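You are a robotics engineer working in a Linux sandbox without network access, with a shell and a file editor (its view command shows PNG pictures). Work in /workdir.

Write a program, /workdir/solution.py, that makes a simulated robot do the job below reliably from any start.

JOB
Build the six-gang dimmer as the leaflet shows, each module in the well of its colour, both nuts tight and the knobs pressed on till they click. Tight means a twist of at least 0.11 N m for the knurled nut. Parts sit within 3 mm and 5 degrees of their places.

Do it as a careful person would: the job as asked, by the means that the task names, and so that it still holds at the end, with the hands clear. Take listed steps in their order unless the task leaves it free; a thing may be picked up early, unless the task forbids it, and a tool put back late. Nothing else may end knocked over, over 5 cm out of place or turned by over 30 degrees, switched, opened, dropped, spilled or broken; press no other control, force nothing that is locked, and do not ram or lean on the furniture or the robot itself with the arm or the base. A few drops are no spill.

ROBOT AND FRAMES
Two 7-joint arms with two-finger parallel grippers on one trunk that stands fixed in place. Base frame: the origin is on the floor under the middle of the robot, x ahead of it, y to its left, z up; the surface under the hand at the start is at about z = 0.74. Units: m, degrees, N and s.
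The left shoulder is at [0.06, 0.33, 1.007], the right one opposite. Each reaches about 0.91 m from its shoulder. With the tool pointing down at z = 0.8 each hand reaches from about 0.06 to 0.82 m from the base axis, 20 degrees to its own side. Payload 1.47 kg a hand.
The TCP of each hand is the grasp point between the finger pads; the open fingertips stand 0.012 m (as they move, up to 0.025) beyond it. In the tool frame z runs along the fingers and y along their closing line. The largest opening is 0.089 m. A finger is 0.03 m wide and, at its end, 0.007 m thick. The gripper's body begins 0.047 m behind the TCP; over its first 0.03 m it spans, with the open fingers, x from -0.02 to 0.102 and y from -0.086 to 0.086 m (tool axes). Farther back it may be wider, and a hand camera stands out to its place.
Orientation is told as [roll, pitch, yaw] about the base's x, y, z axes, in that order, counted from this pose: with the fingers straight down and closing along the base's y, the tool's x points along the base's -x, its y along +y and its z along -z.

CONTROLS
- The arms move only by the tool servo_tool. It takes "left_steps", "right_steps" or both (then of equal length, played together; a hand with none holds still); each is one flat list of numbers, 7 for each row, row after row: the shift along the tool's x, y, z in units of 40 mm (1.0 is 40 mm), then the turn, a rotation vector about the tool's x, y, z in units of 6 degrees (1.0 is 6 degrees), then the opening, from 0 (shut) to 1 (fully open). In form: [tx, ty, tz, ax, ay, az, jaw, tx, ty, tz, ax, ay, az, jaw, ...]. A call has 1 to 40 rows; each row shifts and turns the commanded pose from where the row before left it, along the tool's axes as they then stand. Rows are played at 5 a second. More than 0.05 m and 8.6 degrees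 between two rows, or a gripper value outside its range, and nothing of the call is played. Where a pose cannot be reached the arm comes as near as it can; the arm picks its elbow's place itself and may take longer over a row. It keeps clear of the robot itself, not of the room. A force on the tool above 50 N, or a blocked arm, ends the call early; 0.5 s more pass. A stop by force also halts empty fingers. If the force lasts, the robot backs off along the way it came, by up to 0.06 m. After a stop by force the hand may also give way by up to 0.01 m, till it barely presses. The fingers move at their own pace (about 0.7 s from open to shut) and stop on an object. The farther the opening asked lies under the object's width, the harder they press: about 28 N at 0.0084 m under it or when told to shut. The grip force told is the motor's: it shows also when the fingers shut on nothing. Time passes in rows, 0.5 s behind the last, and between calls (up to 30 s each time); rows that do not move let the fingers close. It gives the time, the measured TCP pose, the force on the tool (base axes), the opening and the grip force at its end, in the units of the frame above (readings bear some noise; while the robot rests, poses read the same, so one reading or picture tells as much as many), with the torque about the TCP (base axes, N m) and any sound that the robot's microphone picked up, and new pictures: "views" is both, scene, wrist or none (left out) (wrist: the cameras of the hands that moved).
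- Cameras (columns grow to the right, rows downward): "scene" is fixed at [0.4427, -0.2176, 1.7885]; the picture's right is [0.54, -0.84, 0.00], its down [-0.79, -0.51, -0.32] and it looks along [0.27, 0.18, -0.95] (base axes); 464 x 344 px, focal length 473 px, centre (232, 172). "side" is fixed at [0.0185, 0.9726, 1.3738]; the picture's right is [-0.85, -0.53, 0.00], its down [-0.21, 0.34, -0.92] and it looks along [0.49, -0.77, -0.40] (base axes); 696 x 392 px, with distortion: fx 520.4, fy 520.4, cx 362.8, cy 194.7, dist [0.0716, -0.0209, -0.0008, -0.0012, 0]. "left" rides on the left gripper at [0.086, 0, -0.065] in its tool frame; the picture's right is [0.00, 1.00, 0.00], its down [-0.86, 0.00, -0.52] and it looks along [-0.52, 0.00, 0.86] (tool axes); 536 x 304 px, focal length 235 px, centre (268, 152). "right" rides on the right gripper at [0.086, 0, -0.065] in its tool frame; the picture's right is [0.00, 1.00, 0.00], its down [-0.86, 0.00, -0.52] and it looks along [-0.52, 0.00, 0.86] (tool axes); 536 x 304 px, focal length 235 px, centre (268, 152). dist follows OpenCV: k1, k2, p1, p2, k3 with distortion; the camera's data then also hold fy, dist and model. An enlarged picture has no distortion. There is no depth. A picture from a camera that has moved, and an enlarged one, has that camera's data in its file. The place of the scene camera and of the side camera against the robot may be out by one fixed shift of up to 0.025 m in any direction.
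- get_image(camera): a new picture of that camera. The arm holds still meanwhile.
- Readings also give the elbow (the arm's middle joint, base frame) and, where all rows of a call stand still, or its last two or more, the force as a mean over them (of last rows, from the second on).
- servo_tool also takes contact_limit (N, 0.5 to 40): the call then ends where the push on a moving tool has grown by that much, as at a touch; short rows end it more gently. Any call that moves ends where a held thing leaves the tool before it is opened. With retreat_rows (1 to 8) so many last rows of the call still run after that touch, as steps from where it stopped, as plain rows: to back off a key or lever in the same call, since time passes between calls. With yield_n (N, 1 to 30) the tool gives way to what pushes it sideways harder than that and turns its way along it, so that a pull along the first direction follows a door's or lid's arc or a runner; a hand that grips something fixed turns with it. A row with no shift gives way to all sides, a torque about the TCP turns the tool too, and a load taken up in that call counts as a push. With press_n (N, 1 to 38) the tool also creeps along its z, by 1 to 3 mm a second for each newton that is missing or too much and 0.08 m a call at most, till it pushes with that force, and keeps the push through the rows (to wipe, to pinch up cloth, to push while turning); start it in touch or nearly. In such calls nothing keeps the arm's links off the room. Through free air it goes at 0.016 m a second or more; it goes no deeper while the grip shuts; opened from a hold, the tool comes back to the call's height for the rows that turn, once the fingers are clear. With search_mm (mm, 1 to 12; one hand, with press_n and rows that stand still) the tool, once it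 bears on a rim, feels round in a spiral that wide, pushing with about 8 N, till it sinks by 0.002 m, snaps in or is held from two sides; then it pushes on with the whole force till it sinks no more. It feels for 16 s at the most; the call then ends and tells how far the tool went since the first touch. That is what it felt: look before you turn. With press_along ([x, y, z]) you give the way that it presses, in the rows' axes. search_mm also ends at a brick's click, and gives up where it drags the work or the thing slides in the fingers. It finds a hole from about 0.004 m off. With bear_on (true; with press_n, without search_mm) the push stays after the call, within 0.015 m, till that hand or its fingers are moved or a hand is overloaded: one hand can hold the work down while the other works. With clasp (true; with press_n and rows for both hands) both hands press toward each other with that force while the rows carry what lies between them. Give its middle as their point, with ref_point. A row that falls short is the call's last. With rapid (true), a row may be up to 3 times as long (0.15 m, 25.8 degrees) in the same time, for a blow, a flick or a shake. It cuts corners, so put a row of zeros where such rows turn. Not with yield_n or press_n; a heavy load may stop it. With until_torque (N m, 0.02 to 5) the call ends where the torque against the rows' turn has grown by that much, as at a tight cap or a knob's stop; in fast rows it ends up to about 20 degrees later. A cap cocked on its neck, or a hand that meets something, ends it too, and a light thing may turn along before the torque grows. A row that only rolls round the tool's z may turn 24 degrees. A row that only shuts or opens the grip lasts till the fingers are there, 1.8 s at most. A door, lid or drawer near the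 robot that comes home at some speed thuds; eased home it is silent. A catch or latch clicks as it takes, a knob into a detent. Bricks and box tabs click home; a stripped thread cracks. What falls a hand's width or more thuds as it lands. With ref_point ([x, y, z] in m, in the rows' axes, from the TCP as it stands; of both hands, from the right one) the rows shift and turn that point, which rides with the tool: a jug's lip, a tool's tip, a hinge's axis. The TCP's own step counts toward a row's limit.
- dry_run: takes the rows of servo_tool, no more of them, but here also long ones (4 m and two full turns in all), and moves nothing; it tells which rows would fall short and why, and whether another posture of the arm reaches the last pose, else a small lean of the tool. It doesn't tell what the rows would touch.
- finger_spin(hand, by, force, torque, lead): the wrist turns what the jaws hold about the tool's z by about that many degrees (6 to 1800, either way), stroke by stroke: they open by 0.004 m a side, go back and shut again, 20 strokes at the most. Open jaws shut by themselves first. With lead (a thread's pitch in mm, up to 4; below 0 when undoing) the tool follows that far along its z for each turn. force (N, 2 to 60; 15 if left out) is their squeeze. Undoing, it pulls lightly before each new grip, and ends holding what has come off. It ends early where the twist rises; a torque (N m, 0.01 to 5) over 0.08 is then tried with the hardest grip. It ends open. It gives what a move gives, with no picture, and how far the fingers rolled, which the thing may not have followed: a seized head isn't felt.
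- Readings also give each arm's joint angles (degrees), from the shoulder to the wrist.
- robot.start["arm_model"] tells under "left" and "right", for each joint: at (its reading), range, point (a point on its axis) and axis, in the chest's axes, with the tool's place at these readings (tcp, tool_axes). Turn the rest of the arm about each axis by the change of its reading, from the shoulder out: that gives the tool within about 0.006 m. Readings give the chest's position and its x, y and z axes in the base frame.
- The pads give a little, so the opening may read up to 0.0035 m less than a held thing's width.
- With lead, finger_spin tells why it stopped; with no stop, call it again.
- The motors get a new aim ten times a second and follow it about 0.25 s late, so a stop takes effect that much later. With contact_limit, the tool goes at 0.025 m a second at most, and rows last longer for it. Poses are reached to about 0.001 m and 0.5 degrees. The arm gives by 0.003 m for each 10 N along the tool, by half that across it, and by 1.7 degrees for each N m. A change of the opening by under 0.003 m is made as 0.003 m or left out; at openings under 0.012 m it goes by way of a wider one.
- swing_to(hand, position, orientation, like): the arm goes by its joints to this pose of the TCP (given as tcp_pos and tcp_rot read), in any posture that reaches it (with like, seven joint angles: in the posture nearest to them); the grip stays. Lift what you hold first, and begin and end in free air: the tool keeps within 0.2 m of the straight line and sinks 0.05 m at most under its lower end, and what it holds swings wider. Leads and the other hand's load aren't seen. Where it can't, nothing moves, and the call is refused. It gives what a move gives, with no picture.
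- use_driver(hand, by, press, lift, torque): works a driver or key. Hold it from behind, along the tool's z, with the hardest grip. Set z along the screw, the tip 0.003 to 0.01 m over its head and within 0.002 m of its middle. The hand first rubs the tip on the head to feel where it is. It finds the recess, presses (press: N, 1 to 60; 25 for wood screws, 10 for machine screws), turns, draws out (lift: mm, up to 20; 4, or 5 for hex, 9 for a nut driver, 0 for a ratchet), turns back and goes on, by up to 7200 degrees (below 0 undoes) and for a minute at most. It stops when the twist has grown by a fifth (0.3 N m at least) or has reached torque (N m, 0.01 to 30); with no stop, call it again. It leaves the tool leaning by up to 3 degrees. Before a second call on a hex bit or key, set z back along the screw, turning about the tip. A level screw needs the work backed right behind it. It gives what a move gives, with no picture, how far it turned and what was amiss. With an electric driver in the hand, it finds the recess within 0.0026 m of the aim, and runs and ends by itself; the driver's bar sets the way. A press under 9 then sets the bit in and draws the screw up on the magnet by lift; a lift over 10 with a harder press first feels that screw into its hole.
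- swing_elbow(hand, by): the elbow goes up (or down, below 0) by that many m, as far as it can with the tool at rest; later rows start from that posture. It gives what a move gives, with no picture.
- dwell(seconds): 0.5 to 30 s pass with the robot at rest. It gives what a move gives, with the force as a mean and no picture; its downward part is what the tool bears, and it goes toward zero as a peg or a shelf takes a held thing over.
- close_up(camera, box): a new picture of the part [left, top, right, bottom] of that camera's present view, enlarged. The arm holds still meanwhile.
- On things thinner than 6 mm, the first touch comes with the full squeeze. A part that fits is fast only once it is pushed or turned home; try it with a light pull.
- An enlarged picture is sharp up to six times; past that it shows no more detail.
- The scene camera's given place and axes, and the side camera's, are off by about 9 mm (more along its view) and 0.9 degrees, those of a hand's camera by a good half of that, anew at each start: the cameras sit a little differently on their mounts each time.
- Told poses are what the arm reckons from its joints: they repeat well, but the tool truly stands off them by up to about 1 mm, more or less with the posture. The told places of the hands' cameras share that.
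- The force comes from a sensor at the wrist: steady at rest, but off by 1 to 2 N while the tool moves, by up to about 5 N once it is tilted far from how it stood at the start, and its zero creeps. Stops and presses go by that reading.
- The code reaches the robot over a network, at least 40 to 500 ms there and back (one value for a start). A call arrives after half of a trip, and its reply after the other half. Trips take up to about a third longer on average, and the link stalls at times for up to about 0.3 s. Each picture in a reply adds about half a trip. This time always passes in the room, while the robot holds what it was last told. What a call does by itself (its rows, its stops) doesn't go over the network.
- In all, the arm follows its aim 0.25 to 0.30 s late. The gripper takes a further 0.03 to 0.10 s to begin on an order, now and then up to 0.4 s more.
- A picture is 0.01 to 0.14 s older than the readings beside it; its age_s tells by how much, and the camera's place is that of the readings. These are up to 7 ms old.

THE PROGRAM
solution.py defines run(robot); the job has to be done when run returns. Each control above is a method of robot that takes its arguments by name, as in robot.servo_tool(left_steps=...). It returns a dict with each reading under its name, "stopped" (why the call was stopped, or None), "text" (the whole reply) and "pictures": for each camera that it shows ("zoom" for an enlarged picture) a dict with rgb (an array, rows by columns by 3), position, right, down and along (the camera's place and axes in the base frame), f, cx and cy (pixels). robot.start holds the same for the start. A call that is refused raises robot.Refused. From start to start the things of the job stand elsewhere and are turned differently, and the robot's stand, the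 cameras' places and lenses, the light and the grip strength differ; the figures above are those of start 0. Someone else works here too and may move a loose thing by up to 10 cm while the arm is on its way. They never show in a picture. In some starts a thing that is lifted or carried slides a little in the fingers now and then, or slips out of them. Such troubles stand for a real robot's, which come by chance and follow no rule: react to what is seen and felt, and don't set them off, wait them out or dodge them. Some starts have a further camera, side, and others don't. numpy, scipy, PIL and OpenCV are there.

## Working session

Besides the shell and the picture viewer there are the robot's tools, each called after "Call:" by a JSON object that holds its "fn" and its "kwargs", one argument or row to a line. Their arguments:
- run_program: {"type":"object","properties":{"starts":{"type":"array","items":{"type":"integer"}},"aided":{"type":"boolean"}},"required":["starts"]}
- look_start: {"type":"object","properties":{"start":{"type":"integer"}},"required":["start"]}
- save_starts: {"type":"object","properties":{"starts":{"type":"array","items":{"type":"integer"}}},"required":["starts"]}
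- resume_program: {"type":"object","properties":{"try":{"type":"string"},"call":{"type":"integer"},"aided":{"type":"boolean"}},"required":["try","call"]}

Start 0 reads:
time_s: 0.0
left_tcp_pos: [0.4356, 0.1556, 1.023]
left_tcp_rot: [0.0, 0.0, 0.0]
left_force: [0.0, 0.0, 0.0]
left_wrist_torque: [0.0, 0.0, 0.0]
left_grip_width: 0.0888
left_grasp_force: 0.1
left_joint angles: [73.5, -17.4, -43.0, 120.4, -12.3, 72.9, -144.5]
left_elbow: [0.08, 0.389, 1.2981]
right_tcp_pos: [0.4353, -0.1581, 1.0574]
right_tcp_rot: [-0.1, -0.1, -0.1]
right_force: [0.0, 0.0, 0.0]
right_wrist_torque: [0.0, 0.0, 0.0]
right_grip_width: 0.0888
right_grasp_force: 0.0
right_joint angles: [85.9, -22.7, -50.9, 115.1, -17.9, 80.2, -139.5]
right_elbow: [0.095, -0.4151, 1.2901]
chest position: [0.0001, 0.0001, 1.0071]
chest axes: [[1.0, 0.0004, 0.0], [-0.0004, 1.0, 0.0], [0.0, 0.0, 1.0]]
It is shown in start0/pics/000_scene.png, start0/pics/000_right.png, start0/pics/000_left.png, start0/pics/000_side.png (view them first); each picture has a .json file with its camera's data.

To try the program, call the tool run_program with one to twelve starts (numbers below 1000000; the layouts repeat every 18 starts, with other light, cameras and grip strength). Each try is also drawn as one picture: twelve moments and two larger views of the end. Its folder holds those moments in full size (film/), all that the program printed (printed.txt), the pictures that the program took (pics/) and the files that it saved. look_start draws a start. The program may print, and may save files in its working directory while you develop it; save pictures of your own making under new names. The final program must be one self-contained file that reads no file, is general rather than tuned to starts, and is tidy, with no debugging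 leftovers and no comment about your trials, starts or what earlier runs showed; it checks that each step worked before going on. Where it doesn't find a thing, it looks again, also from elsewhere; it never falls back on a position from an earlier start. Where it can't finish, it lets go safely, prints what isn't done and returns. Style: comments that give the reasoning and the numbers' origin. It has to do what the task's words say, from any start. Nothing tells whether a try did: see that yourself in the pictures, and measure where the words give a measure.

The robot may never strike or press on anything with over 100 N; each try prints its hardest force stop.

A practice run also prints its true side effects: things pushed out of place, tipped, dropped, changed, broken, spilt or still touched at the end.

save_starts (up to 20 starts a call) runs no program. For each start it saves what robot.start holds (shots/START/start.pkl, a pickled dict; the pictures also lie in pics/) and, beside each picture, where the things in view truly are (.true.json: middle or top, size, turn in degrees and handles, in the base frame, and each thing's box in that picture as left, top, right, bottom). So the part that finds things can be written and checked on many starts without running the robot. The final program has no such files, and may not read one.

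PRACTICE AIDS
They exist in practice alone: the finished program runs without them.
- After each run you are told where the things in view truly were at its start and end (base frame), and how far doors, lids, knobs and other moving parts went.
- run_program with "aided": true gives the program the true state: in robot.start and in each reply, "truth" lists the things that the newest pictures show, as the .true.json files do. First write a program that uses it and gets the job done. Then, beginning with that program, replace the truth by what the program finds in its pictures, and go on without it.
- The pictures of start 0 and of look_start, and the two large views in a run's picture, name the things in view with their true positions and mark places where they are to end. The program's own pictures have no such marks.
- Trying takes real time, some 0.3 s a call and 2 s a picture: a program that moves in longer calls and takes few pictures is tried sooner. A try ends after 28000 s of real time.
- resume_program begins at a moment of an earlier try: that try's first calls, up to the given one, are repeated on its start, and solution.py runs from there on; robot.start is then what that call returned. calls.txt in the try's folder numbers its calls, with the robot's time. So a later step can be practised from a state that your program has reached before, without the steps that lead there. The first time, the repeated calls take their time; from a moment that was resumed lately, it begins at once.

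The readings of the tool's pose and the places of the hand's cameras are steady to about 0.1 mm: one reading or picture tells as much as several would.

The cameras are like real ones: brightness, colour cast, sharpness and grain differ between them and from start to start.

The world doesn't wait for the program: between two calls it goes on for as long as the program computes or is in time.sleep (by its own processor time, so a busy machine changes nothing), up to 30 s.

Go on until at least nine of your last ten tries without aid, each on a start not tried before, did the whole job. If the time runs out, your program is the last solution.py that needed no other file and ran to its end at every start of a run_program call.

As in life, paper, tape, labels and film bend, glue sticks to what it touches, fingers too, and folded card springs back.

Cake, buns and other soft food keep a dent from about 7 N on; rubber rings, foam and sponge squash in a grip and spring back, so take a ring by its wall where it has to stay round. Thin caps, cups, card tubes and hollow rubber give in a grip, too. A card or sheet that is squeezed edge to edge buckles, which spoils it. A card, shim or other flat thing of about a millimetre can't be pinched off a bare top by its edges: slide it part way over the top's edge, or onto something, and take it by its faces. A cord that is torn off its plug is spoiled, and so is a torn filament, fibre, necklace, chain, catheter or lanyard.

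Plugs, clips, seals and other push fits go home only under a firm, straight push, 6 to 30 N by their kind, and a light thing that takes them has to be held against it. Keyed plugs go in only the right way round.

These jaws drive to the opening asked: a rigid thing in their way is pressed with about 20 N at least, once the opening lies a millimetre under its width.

```bash
cd /workdir; ls -laR . | head -50; cat start0/pics/*.json; nproc; free -g; python3 --version
```

```text
.:
total 16
drwxr-xr-x  4 agent agent 4096 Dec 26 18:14 .
drwxr-xr-x 22 root  root  4096 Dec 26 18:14 ..
drwxr-xr-x  2 agent agent 4096 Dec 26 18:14 pics
drwxr-xr-x  3 agent agent 4096 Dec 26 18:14 start0

./pics:
total 8
drwxr-xr-x 2 agent agent 4096 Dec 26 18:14 .
drwxr-xr-x 4 agent agent 4096 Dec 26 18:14 ..

./start0:
total 12
drwxr-xr-x 3 agent agent 4096 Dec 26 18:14 .
drwxr-xr-x 4 agent agent 4096 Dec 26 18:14 ..
drwxr-xr-x 2 agent agent 4096 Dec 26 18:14 pics

./start0/pics:
total 1108
drwxr-xr-x 2 agent agent   4096 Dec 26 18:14 .
drwxr-xr-x 3 agent agent   4096 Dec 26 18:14 ..
-rw-r--r-- 1 agent agent    196 Jan  1  1970 000_left.json
-rw-r--r-- 1 agent agent 227562 Jan  1  1970 000_left.png
-rw-r--r-- 1 agent agent    193 Jan  1  1970 000_right.json
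-rw-r--r-- 1 agent agent 239472 Jan  1  1970 000_right.png
-rw-r--r-- 1 agent agent    198 Jan  1  1970 000_scene.json
-rw-r--r-- 1 agent agent 272171 Jan  1  1970 000_scene.png
-rw-r--r-- 1 agent agent    279 Jan  1  1970 000_side.json
-rw-r--r-- 1 agent agent 363846 Jan  1  1970 000_side.png
{"position": [0.3499, 0.1552, 1.0877], "right": [-0.0003, 1.0, 0.0005], "down": [0.8565, -0.0001, 0.5162], "along": [0.5162, 0.0005, -0.8565], "f": 235.3, "cx": 268.0, "cy": 152.0, "age_s": 0.039}{"position": [0.3494, -0.158, 1.1216], "right": [0.0015, 1.0, -0.0026], "down": [0.855, 0.0001, 0.5186], "along": [0.5186, -0.003, -0.855], "f": 235.3, "cx": 268.0, "cy": 152.0, "age_s": 0.042}{"position": [0.4427, -0.2176, 1.7885], "right": [0.5437, -0.8393, 0.0], "down": [-0.7938, -0.5142, -0.3246], "along": [0.2724, 0.1765, -0.9458], "f": 472.6, "cx": 232.0, "cy": 172.0, "age_s": 0.11}{"position": [0.0185, 0.9726, 1.3738], "right": [-0.8462, -0.5329, 0.0], "down": [-0.2143, 0.3403, -0.9156], "along": [0.4879, -0.7748, -0.4021], "f": 520.4, "cx": 362.8, "cy": 194.7, "fy": 520.4, "dist": [0.0716, -0.0209, -0.0008, -0.0012, 0], "model": "radial", "age_s": 0.085}2
               total        used        free      shared  buff/cache   available
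Mem:               3           0           3           0           0           3
Swap:              0           0           0
Python 3.13.15
```

View /workdir/start0/pics/000_scene.png

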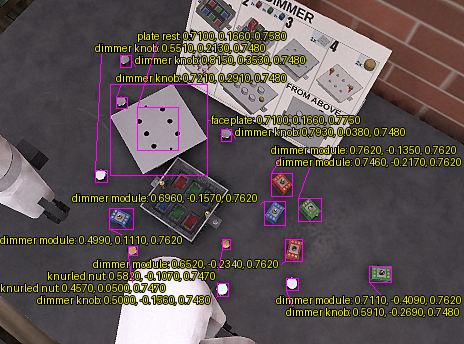

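View /workdir/start0/pics/000_right.png

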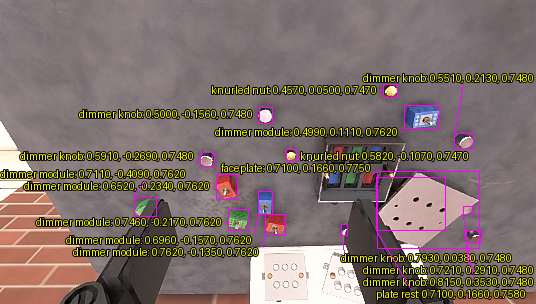

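View /workdir/start0/pics/000_left.png

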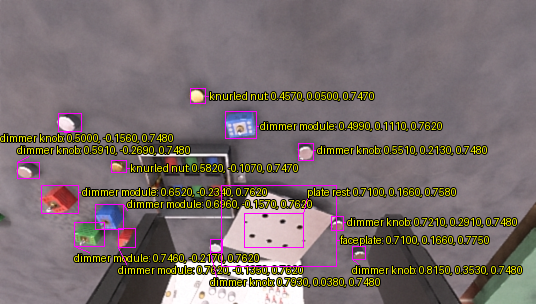

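View /workdir/start0/pics/000_side.png

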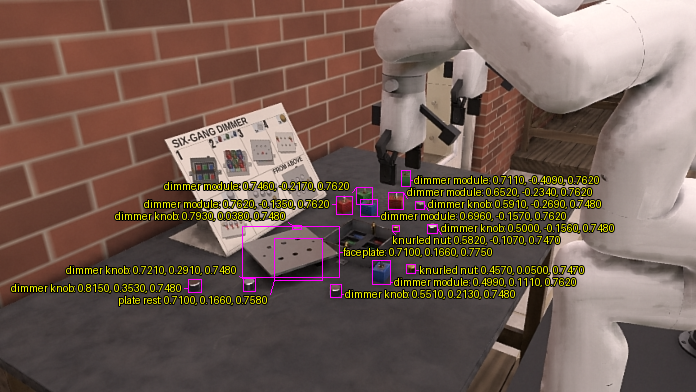

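Call:
{"fn": "save_starts", "kwargs": {
  "starts": [0,1,2,3,4,5,6,7,8,9,10,11,12,13,14,15,16,17]
}}

```text
shots/0: start.pkl, pics/000_scene.true.json, pics/000_right.true.json, pics/000_left.true.json, pics/000_side.true.json
shots/1: start.pkl, pics/000_scene.true.json, pics/000_right.true.json, pics/000_left.true.json, pics/000_side.true.json
shots/2: start.pkl, pics/000_scene.true.json, pics/000_right.true.json, pics/000_left.true.json, pics/000_side.true.json
shots/3: start.pkl, pics/000_scene.true.json, pics/000_right.true.json, pics/000_left.true.json, pics/000_side.true.json
shots/4: start.pkl, pics/000_scene.true.json, pics/000_right.true.json, pics/000_left.true.json, pics/000_side.true.json
shots/5: start.pkl, pics/000_scene.true.json, pics/000_right.true.json, pics/000_left.true.json, pics/000_side.true.json
shots/6: start.pkl, pics/000_scene.true.json, pics/000_right.true.json, pics/000_left.true.json, pics/000_side.true.json
shots/7: start.pkl, pics/000_scene.true.json, pics/000_right.true.json, pics/000_left.true.json, pics/000_side.true.json
shots/8: start.pkl, pics/000_scene.true.json, pics/000_right.true.json, pics/000_left.true.json, pics/000_side.true.json
shots/9: start.pkl, pics/000_scene.true.json, pics/000_right.true.json, pics/000_left.true.json, pics/000_side.true.json
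shots/10: start.pkl, pics/000_scene.true.json, pics/000_right.true.json, pics/000_left.true.json, pics/000_side.true.json
shots/11: start.pkl, pics/000_scene.true.json, pics/000_right.true.json, pics/000_left.true.json, pics/000_side.true.json
shots/12: start.pkl, pics/000_scene.true.json, pics/000_right.true.json, pics/000_left.true.json, pics/000_side.true.json
shots/13: start.pkl, pics/000_scene.true.json, pics/000_right.true.json, pics/000_left.true.json, pics/000_side.true.json
shots/14: start.pkl, pics/000_scene.true.json, pics/000_right.true.json, pics/000_left.true.json, pics/000_side.true.json
shots/15: start.pkl, pics/000_scene.true.json, pics/000_right.true.json, pics/000_left.true.json, pics/000_side.true.json
shots/16: start.pkl, pics/000_scene.true.json, pics/000_right.true.json, pics/000_left.true.json, pics/000_side.true.json
shots/17: start.pkl, pics/000_scene.true.json, pics/000_right.true.json, pics/000_left.true.json, pics/000_side.true.json
```

```bash
cd /workdir; ls -R shots/0 shots/1; python3 -c "
import json
for c in ['scene','right']:
    d=json.load(open(f'shots/0/pics/000_{c}.true.json'))
    print(c)
    for t in (d if isinstance(d,list) else d.get('things',d)): print(t)
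"
python3 -c "
import pickle,numpy as np
d=pickle.load(open('shots/0/start.pkl','rb'))
for k,v in d.items():
    if k=='pictures':
        for c,p in v.items(): print(c,{a:(b if a!='rgb' else b.shape) for a,b in p.items()})
    else: print(k,':',v)
"; pip list 2>/dev/null
```

```text
shots/0:
pics
start.pkl

shots/0/pics:
000_left.json
000_left.png
000_left.true.json
000_right.json
000_right.png
000_right.true.json
000_scene.json
000_scene.png
000_scene.true.json
000_side.json
000_side.png
000_side.true.json

shots/1:
pics
start.pkl

shots/1/pics:
000_left.json
000_left.png
000_left.true.json
000_right.json
000_right.png
000_right.true.json
000_scene.json
000_scene.png
000_scene.true.json
000_side.json
000_side.png
000_side.true.json
scene
{'name': 'dimmer module', 'centre': [0.696, -0.157, 0.762], 'size': [0.027, 0.038, 0.045], 'yaw': -91.0, 'tilt': 0, 'foot_top_z': [0.74, 0.785], 'box': [264, 201, 285, 225]}
{'name': 'dimmer module', 'centre': [0.746, -0.217, 0.762], 'size': [0.027, 0.038, 0.045], 'yaw': 164.0, 'tilt': 0, 'foot_top_z': [0.74, 0.785], 'box': [298, 198, 321, 221]}
{'name': 'dimmer module', 'centre': [0.762, -0.135, 0.762], 'size': [0.027, 0.038, 0.045], 'yaw': -15.0, 'tilt': 0, 'foot_top_z': [0.74, 0.785], 'box': [271, 173, 292, 196]}
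{'name': 'dimmer module', 'centre': [0.652, -0.234, 0.762], 'size': [0.027, 0.038, 0.045], 'yaw': 109.0, 'tilt': 0, 'foot_top_z': [0.74, 0.785], 'box': [285, 239, 302, 261]}
{'name': 'dimmer module', 'centre': [0.711, -0.409, 0.762], 'size': [0.027, 0.038, 0.045], 'yaw': -151.0, 'tilt': 0, 'foot_top_z': [0.74, 0.785], 'box': [369, 266, 391, 282]}
{'name': 'dimmer module', 'centre': [0.499, 0.111, 0.762], 'size': [0.027, 0.038, 0.045], 'yaw': 8.0, 'tilt': 0, 'foot_top_z': [0.74, 0.785], 'box': [109, 208, 133, 229]}
{'name': 'faceplate', 'centre': [0.71, 0.166, 0.775], 'size': [0.163, 0.163, 0.006], 'yaw': -115.0, 'tilt': 0, 'foot_top_z': [0.772, 0.778], 'box': [110, 84, 207, 175]}
{'name': 'knurled nut', 'centre': [0.582, -0.107, 0.747], 'size': [0.018, 0.018, 0.014], 'yaw': -75.0, 'tilt': 0, 'foot_top_z': [0.74, 0.753], 'box': [222, 239, 230, 249]}
{'name': 'knurled nut', 'centre': [0.457, 0.05, 0.747], 'size': [0.018, 0.018, 0.014], 'yaw': 106.0, 'tilt': 0, 'foot_top_z': [0.74, 0.753], 'box': [128, 246, 137, 255]}
{'name': 'dimmer knob', 'centre': [0.591, -0.269, 0.748], 'size': [0.024, 0.024, 0.016], 'yaw': -36.0, 'tilt': 0, 'foot_top_z': [0.74, 0.756], 'box': [286, 278, 298, 290]}
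{'name': 'dimmer knob', 'centre': [0.793, 0.038, 0.748], 'size': [0.024, 0.024, 0.016], 'yaw': -28.0, 'tilt': 0, 'foot_top_z': [0.74, 0.756], 'box': [221, 129, 231, 141]}
{'name': 'dimmer knob', 'centre': [0.5, -0.156, 0.748], 'size': [0.024, 0.024, 0.016], 'yaw': 20.0, 'tilt': 0, 'foot_top_z': [0.74, 0.756], 'box': [217, 283, 228, 296]}
{'name': 'dimmer knob', 'centre': [0.721, 0.291, 0.748], 'size': [0.024, 0.024, 0.016], 'yaw': -48.0, 'tilt': 0, 'foot_top_z': [0.74, 0.756], 'box': [116, 97, 127, 108]}
{'name': 'dimmer knob', 'centre': [0.815, 0.353, 0.748], 'size': [0.024, 0.024, 0.016], 'yaw': 112.0, 'tilt': 0, 'foot_top_z': [0.74, 0.756], 'box': [120, 55, 131, 67]}
{'name': 'dimmer knob', 'centre': [0.551, 0.213, 0.748], 'size': [0.024, 0.024, 0.016], 'yaw': 53.0, 'tilt': 0, 'foot_top_z': [0.74, 0.756], 'box': [95, 170, 107, 182]}
{'name': 'plate rest', 'centre': [0.71, 0.166, 0.758], 'size': [0.114, 0.1, 0.036], 'yaw': -115.0, 'tilt': 0, 'foot_top_z': [0.74, 0.776], 'box': [137, 107, 178, 150]}
right
{'name': 'dimmer module', 'centre': [0.696, -0.157, 0.762], 'size': [0.027, 0.038, 0.045], 'yaw': -91.0, 'tilt': 0, 'foot_top_z': [0.74, 0.785], 'box': [258, 191, 272, 214]}
{'name': 'dimmer module', 'centre': [0.746, -0.217, 0.762], 'size': [0.027, 0.038, 0.045], 'yaw': 164.0, 'tilt': 0, 'foot_top_z': [0.74, 0.785], 'box': [228, 209, 248, 230]}
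{'name': 'dimmer module', 'centre': [0.762, -0.135, 0.762], 'size': [0.027, 0.038, 0.045], 'yaw': -15.0, 'tilt': 0, 'foot_top_z': [0.74, 0.785], 'box': [265, 214, 285, 235]}
{'name': 'dimmer module', 'centre': [0.652, -0.234, 0.762], 'size': [0.027, 0.038, 0.045], 'yaw': 109.0, 'tilt': 0, 'foot_top_z': [0.74, 0.785], 'box': [216, 174, 237, 199]}
{'name': 'dimmer module', 'centre': [0.711, -0.409, 0.762], 'size': [0.027, 0.038, 0.045], 'yaw': -151.0, 'tilt': 0, 'foot_top_z': [0.74, 0.785], 'box': [134, 196, 156, 216]}
{'name': 'dimmer module', 'centre': [0.499, 0.111, 0.762], 'size': [0.027, 0.038, 0.045], 'yaw': 8.0, 'tilt': 0, 'foot_top_z': [0.74, 0.785], 'box': [404, 105, 439, 128]}
{'name': 'faceplate', 'centre': [0.71, 0.166, 0.775], 'size': [0.163, 0.163, 0.006], 'yaw': -115.0, 'tilt': 0, 'foot_top_z': [0.772, 0.778], 'box': [377, 171, 479, 248]}
{'name': 'knurled nut', 'centre': [0.582, -0.107, 0.747], 'size': [0.018, 0.018, 0.014], 'yaw': -75.0, 'tilt': 0, 'foot_top_z': [0.74, 0.753], 'box': [286, 149, 296, 160]}
{'name': 'knurled nut', 'centre': [0.457, 0.05, 0.747], 'size': [0.018, 0.018, 0.014], 'yaw': 106.0, 'tilt': 0, 'foot_top_z': [0.74, 0.753], 'box': [383, 84, 397, 97]}
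{'name': 'dimmer knob', 'centre': [0.591, -0.269, 0.748], 'size': [0.024, 0.024, 0.016], 'yaw': -36.0, 'tilt': 0, 'foot_top_z': [0.74, 0.756], 'box': [200, 152, 214, 166]}
{'name': 'dimmer knob', 'centre': [0.793, 0.038, 0.748], 'size': [0.024, 0.024, 0.016], 'yaw': -28.0, 'tilt': 0, 'foot_top_z': [0.74, 0.756], 'box': [341, 224, 347, 235]}
{'name': 'dimmer knob', 'centre': [0.5, -0.156, 0.748], 'size': [0.024, 0.024, 0.016], 'yaw': 20.0, 'tilt': 0, 'foot_top_z': [0.74, 0.756], 'box': [259, 107, 272, 123]}
{'name': 'dimmer knob', 'centre': [0.721, 0.291, 0.748], 'size': [0.024, 0.024, 0.016], 'yaw': -48.0, 'tilt': 0, 'foot_top_z': [0.74, 0.756], 'box': [463, 206, 473, 214]}
{'name': 'dimmer knob', 'centre': [0.815, 0.353, 0.748], 'size': [0.024, 0.024, 0.016], 'yaw': 112.0, 'tilt': 0, 'foot_top_z': [0.74, 0.756], 'box': [466, 230, 481, 242]}
{'name': 'dimmer knob', 'centre': [0.551, 0.213, 0.748], 'size': [0.024, 0.024, 0.016], 'yaw': 53.0, 'tilt': 0, 'foot_top_z': [0.74, 0.756], 'box': [454, 133, 473, 148]}
{'name': 'plate rest', 'centre': [0.71, 0.166, 0.758], 'size': [0.114, 0.1, 0.036], 'yaw': -115.0, 'tilt': 0, 'foot_top_z': [0.74, 0.776], 'box': [376, 177, 445, 230]}
stopped : None
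text : time_s: 0.0
left_tcp_pos: [0.4356, 0.1556, 1.023]
left_tcp_rot: [0.0, 0.0, 0.0]
left_force: [0.0, 0.0, 0.0]
left_wrist_torque: [0.0, 0.0, 0.0]
left_grip_width: 0.0888
left_grasp_force: 0.1
left_joint angles: [73.5, -17.4, -43.0, 120.4, -12.3, 72.9, -144.5]
left_elbow: [0.08, 0.389, 1.2981]
right_tcp_pos: [0.4353, -0.1581, 1.0574]
right_tcp_rot: [-0.1, -0.1, -0.1]
right_force: [0.0, 0.0, 0.0]
right_wrist_torque: [0.0, 0.0, 0.0]
right_grip_width: 0.0888
right_grasp_force: 0.0
right_joint angles: [85.9, -22.7, -50.9, 115.1, -17.9, 80.2, -139.5]
right_elbow: [0.095, -0.4151, 1.2901]
chest position: [0.0001, 0.0001, 1.0071]
chest axes: [[1.0, 0.0004, 0.0], [-0.0004, 1.0, 0.0], [0.0, 0.0, 1.0]]
time_s : 0.0
left_tcp_pos : [0.4356, 0.1556, 1.023]
left_tcp_rot : [0.0, 0.0, 0.0]
left_force : [0.0, 0.0, 0.0]
left_wrist_torque : [0.0, 0.0, 0.0]
left_grip_width : 0.0888
left_grasp_force : 0.1
left_joint angles : [73.5, -17.4, -43.0, 120.4, -12.3, 72.9, -144.5]
left_elbow : [0.08, 0.389, 1.2981]
right_tcp_pos : [0.4353, -0.1581, 1.0574]
right_tcp_rot : [-0.1, -0.1, -0.1]
right_force : [0.0, 0.0, 0.0]
right_wrist_torque : [0.0, 0.0, 0.0]
right_grip_width : 0.0888
right_grasp_force : 0.0
right_joint angles : [85.9, -22.7, -50.9, 115.1, -17.9, 80.2, -139.5]
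right_elbow : [0.095, -0.4151, 1.2901]
chest position : [0.0001, 0.0001, 1.0071]
chest axes : [[1.0, 0.0004, 0.0], [-0.0004, 1.0, 0.0], [0.0, 0.0, 1.0]]
scene {'position': array([ 0.4427, -0.2176,  1.7885]), 'right': array([ 0.5437, -0.8393,  0.    ]), 'down': array([-0.7938, -0.5142, -0.3246]), 'along': array([ 0.2724,  0.1765, -0.9458]), 'f': 472.6, 'cx': 232.0, 'cy': 172.0, 'age_s': 0.11, 'rgb': (344, 464, 3)}
right {'position': array([ 0.3494, -0.158 ,  1.1216]), 'right': array([ 0.0015,  1.    , -0.0026]), 'down': array([8.550e-01, 1.000e-04, 5.186e-01]), 'along': array([ 0.5186, -0.003 , -0.855 ]), 'f': 235.3, 'cx': 268.0, 'cy': 152.0, 'age_s': 0.042, 'rgb': (304, 536, 3)}
left {'position': array([0.3499, 0.1552, 1.0877]), 'right': array([-3.e-04,  1.e+00,  5.e-04]), 'down': array([ 8.565e-01, -1.000e-04,  5.162e-01]), 'along': array([ 5.162e-01,  5.000e-04, -8.565e-01]), 'f': 235.3, 'cx': 268.0, 'cy': 152.0, 'age_s': 0.039, 'rgb': (304, 536, 3)}
side {'position': array([0.0185, 0.9726, 1.3738]), 'right': array([-0.8462, -0.5329,  0.    ]), 'down': array([-0.2143,  0.3403, -0.9156]), 'along': array([ 0.4879, -0.7748, -0.4021]), 'f': 520.4, 'cx': 362.8, 'cy': 194.7, 'fy': 520.4, 'dist': array([ 0.0716, -0.0209, -0.0008, -0.0012,  0.    ]), 'model': 'radial', 'age_s': 0.085, 'rgb': (392, 696, 3)}
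arm_model : {'left': {'at': [73.51, -17.39, -42.98, 120.38, -12.32, 72.94, -144.46], 'range': [[-175.0, 175.0], [-116.0, 118.0], [-175.0, 175.0], [-3.0, 181.0], [-175.0, 175.0], [-95.0, 178.0], [-175.0, 175.0]], 'point': [[0.06, 0.33, 0.0], [0.06, 0.33, 0.0], [0.0351, 0.414, 0.2796], [0.0799, 0.389, 0.2911], [0.374, 0.1992, 0.2628], [0.374, 0.1992, 0.2628], [0.4358, 0.1551, 0.1657]], 'axis': [[0.0, 0.0, -1.0], [0.9589, 0.2838, 0.0], [0.0848, -0.2866, -0.9543], [0.5169, 0.8315, -0.2038], [-0.7778, 0.5555, 0.294], [0.5813, 0.8137, 0.0002], [0.0005, -0.0006, 1.0]], 'slides': [False, False, False, False, False, False, False], 'tcp': [0.4357, 0.1552, 0.0159], 'tool_axes': [[-1.0, 0.0, 0.0005], [0.0, 1.0, 0.0006], [-0.0005, 0.0006, -1.0]]}, 'right': {'at': [85.86, -22.72, -50.93, 115.1, -17.91, 80.17, -139.54], 'range': [[-175.0, 175.0], [-116.0, 118.0], [-175.0, 175.0], [-3.0, 181.0], [-175.0, 175.0], [-95.0, 178.0], [-175.0, 175.0]], 'point': [[0.06, -0.33, 0.0], [0.06, -0.33, 0.0], [0.0518, -0.4429, 0.2703], [0.0947, -0.4154, 0.283], [0.3768, -0.2068, 0.2973], [0.3768, -0.2068, 0.2973], [0.4349, -0.1578, 0.2003]], 'axis': [[0.0, 0.0, 1.0], [-0.9974, 0.0722, 0.0], [-0.0279, -0.3853, 0.9224], [-0.5769, 0.7598, 0.2999], [0.7511, 0.6377, -0.1708], [-0.6477, 0.7619, -0.0032], [0.002, -0.0025, -1.0]], 'slides': [False, False, False, False, False, False, False], 'tcp': [0.4352, -0.1582, 0.0505], 'tool_axes': [[-1.0, 0.0017, -0.002], [0.0017, 1.0, -0.0025], [0.002, -0.0025, -1.0]]}}
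```

```bash
cd /workdir; python3 -c "
import pickle,numpy as np,cv2,json
ims=[]
for s in range(18):
    d=pickle.load(open(f'shots/{s}/start.pkl','rb'))
    print(s,list(d['pictures']),d['pictures']['scene']['rgb'].shape,d['pictures']['scene']['position'],d['pictures']['scene']['f'],d['pictures']['left']['rgb'].shape,d['pictures']['left']['f'],d['left_tcp_pos'],d['right_tcp_pos'],d['chest position'])
    im=cv2.resize(d['pictures']['scene']['rgb'],(464,344)); im=im.copy(); cv2.putText(im,str(s),(5,25),0,0.9,(255,255,0),2); ims.append(im)
for k in range(2):
    m=np.vstack([np.hstack(ims[k*9+i*3:k*9+i*3+3]) for i in range(3)])
    cv2.imwrite(f'/tmp/m{k}.png',m[...,::-1])
for s in range(18):
    t=json.load(open(f'shots/{s}/pics/000_scene.true.json'))
    print(s,set((x['name'],tuple(x['size'])) for x in t),len(t))
"; python3 -c "import cv2,scipy,numpy;print(cv2.__version__,scipy.__version__,numpy.__version__)"; python3 -c "import torch" ; python3 -c "import sklearn"; python3 -c "import matplotlib"; python3 -c "import mujoco"; which gcc cc g++
```

```text
0 ['scene', 'right', 'left', 'side'] (344, 464, 3) [ 0.4427 -0.2176  1.7885] 472.6 (304, 536, 3) 235.3 [0.4356, 0.1556, 1.023] [0.4353, -0.1581, 1.0574] [0.0001, 0.0001, 1.0071]
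1 ['scene', 'right', 'left', 'side'] (344, 464, 3) [ 0.4415 -0.2637  1.7286] 370.1 (304, 536, 3) 235.3 [0.4373, 0.1496, 1.0545] [0.4388, -0.1482, 1.0646] [0.0001, -0.0003, 1.007]
2 ['scene', 'right', 'left', 'side'] (344, 464, 3) [ 0.3722 -0.2113  1.8867] 360.9 (304, 536, 3) 235.3 [0.4439, 0.131, 1.0224] [0.4033, -0.227, 1.0634] [-0.0001, -0.0002, 1.0068]
3 ['scene', 'right', 'left', 'side'] (344, 464, 3) [0.4218 0.2723 1.7241] 393.9 (304, 536, 3) 235.3 [0.4127, 0.2102, 1.0382] [0.4542, -0.0908, 1.0309] [-0.0001, -0.0001, 1.007]
4 ['scene', 'right', 'left', 'side'] (344, 464, 3) [ 0.2819 -0.1835  1.855 ] 462.5 (304, 536, 3) 235.3 [0.4746, 0.2456, 1.01] [0.4504, -0.668, 1.0423] [-0.0, -0.0, 1.0069]
5 ['scene', 'right', 'left', 'side'] (344, 464, 3) [ 0.4267 -0.0737  1.8275] 424.6 (304, 536, 3) 235.3 [0.3603, 0.1536, 1.0967] [0.3999, -0.2326, 1.0963] [-0.0002, 0.0001, 1.0069]
6 ['scene', 'right', 'left', 'side'] (344, 464, 3) [0.4073 0.2687 1.7806] 311.1 (304, 536, 3) 235.3 [0.4154, 0.2039, 1.091] [0.4368, -0.1532, 1.0267] [0.0, -0.0001, 1.0071]
7 ['scene', 'right', 'left', 'side'] (344, 464, 3) [0.6116 0.0082 1.8369] 402.5 (304, 536, 3) 235.3 [0.4146, 0.2054, 1.039] [0.4306, -0.1685, 1.021] [-0.0, -0.0, 1.0071]
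8 ['scene', 'right', 'left', 'side'] (344, 464, 3) [0.3788 0.2255 1.7627] 455.6 (304, 536, 3) 235.3 [0.4306, 0.2471, 1.0872] [0.488, -0.1107, 1.0177] [-0.0001, -0.0, 1.0069]
9 ['scene', 'right', 'left', 'side'] (344, 464, 3) [0.3445 0.3023 1.7865] 381.6 (304, 536, 3) 235.3 [0.411, 0.2131, 1.0621] [0.4249, -0.1828, 1.0334] [-0.0, -0.0002, 1.007]
10 ['scene', 'right', 'left', 'side'] (344, 464, 3) [0.3752 0.1447 1.7732] 453.4 (304, 536, 3) 235.3 [0.3716, 0.1256, 1.0811] [0.4902, -0.2127, 1.0005] [0.0, 0.0, 1.0069]
11 ['scene', 'right', 'left', 'side'] (344, 464, 3) [ 0.4603 -0.1795  1.797 ] 370.9 (304, 536, 3) 235.3 [0.4466, 0.1202, 1.0537] [0.3922, -0.2443, 1.0818] [-0.0, -0.0001, 1.007]
12 ['scene', 'right', 'left', 'side'] (344, 464, 3) [0.4387 0.1722 1.7596] 365.0 (304, 536, 3) 235.3 [0.406, 0.2221, 1.0675] [0.4267, -0.1796, 1.0438] [0.0001, 0.0001, 1.007]
13 ['scene', 'right', 'left', 'side'] (344, 464, 3) [0.4286 0.1332 1.8069] 472.6 (304, 536, 3) 235.3 [0.4008, 0.2314, 1.0617] [0.4503, -0.1057, 1.0413] [0.0, -0.0, 1.0069]
14 ['scene', 'right', 'left', 'side'] (344, 464, 3) [0.1143 0.2817 2.1328] 472.6 (304, 536, 3) 235.3 [0.4326, 0.1637, 1.0491] [0.4274, -0.1801, 1.0615] [-0.0001, -0.0001, 1.0071]
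15 ['scene', 'right', 'left', 'side'] (344, 464, 3) [0.4584 0.0783 1.8314] 472.6 (304, 536, 3) 235.3 [0.3743, 0.1151, 1.0834] [0.4328, -0.1646, 1.0375] [-0.0001, 0.0, 1.007]
16 ['scene', 'right', 'left', 'side'] (344, 464, 3) [ 0.3696 -0.2562  1.8607] 448.6 (304, 536, 3) 235.3 [0.37, 0.1295, 1.1021] [0.312, -0.6411, 1.033] [-0.0, -0.0, 1.0071]
17 ['scene', 'right', 'left', 'side'] (344, 464, 3) [0.4434 0.0921 1.7921] 353.5 (304, 536, 3) 235.3 [0.3771, 0.1059, 1.0972] [0.4141, -0.2065, 1.0546] [-0.0001, 0.0001, 1.007]
4.12.0 1.16.1 2.3.5Traceback (most recent call last):
  File "<string>", line 13, in <module>
    print(s,set((x['name'],tuple(x['size'])) for x in t),len(t))
            ~~~^^^^^^^^^^^^^^^^^^^^^^^^^^^^^^^^^^^^^^^^^
  File "<string>", line 13, in <genexpr>
    print(s,set((x['name'],tuple(x['size'])) for x in t),len(t))
                 ~^^^^^^^^
TypeError: string indices must be integers, not 'str'
Traceback (most recent call last):
  File "<string>", line 1, in <module>
    import torch
ModuleNotFoundError: No module named 'torch'
Traceback (most recent call last):
  File "<string>", line 1, in <module>
    import sklearn
ModuleNotFoundError: No module named 'sklearn'
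Traceback (most recent call last):
  File "<string>", line 1, in <module>
    import matplotlib
ModuleNotFoundError: No module named 'matplotlib'
which: no gcc in (/usr/local/sbin:/usr/local/bin:/usr/sbin:/usr/bin:/sbin:/bin)
which: no cc in (/usr/local/sbin:/usr/local/bin:/usr/sbin:/usr/bin:/sbin:/bin)
which: no g++ in (/usr/local/sbin:/usr/local/bin:/usr/sbin:/usr/bin:/sbin:/bin)
```

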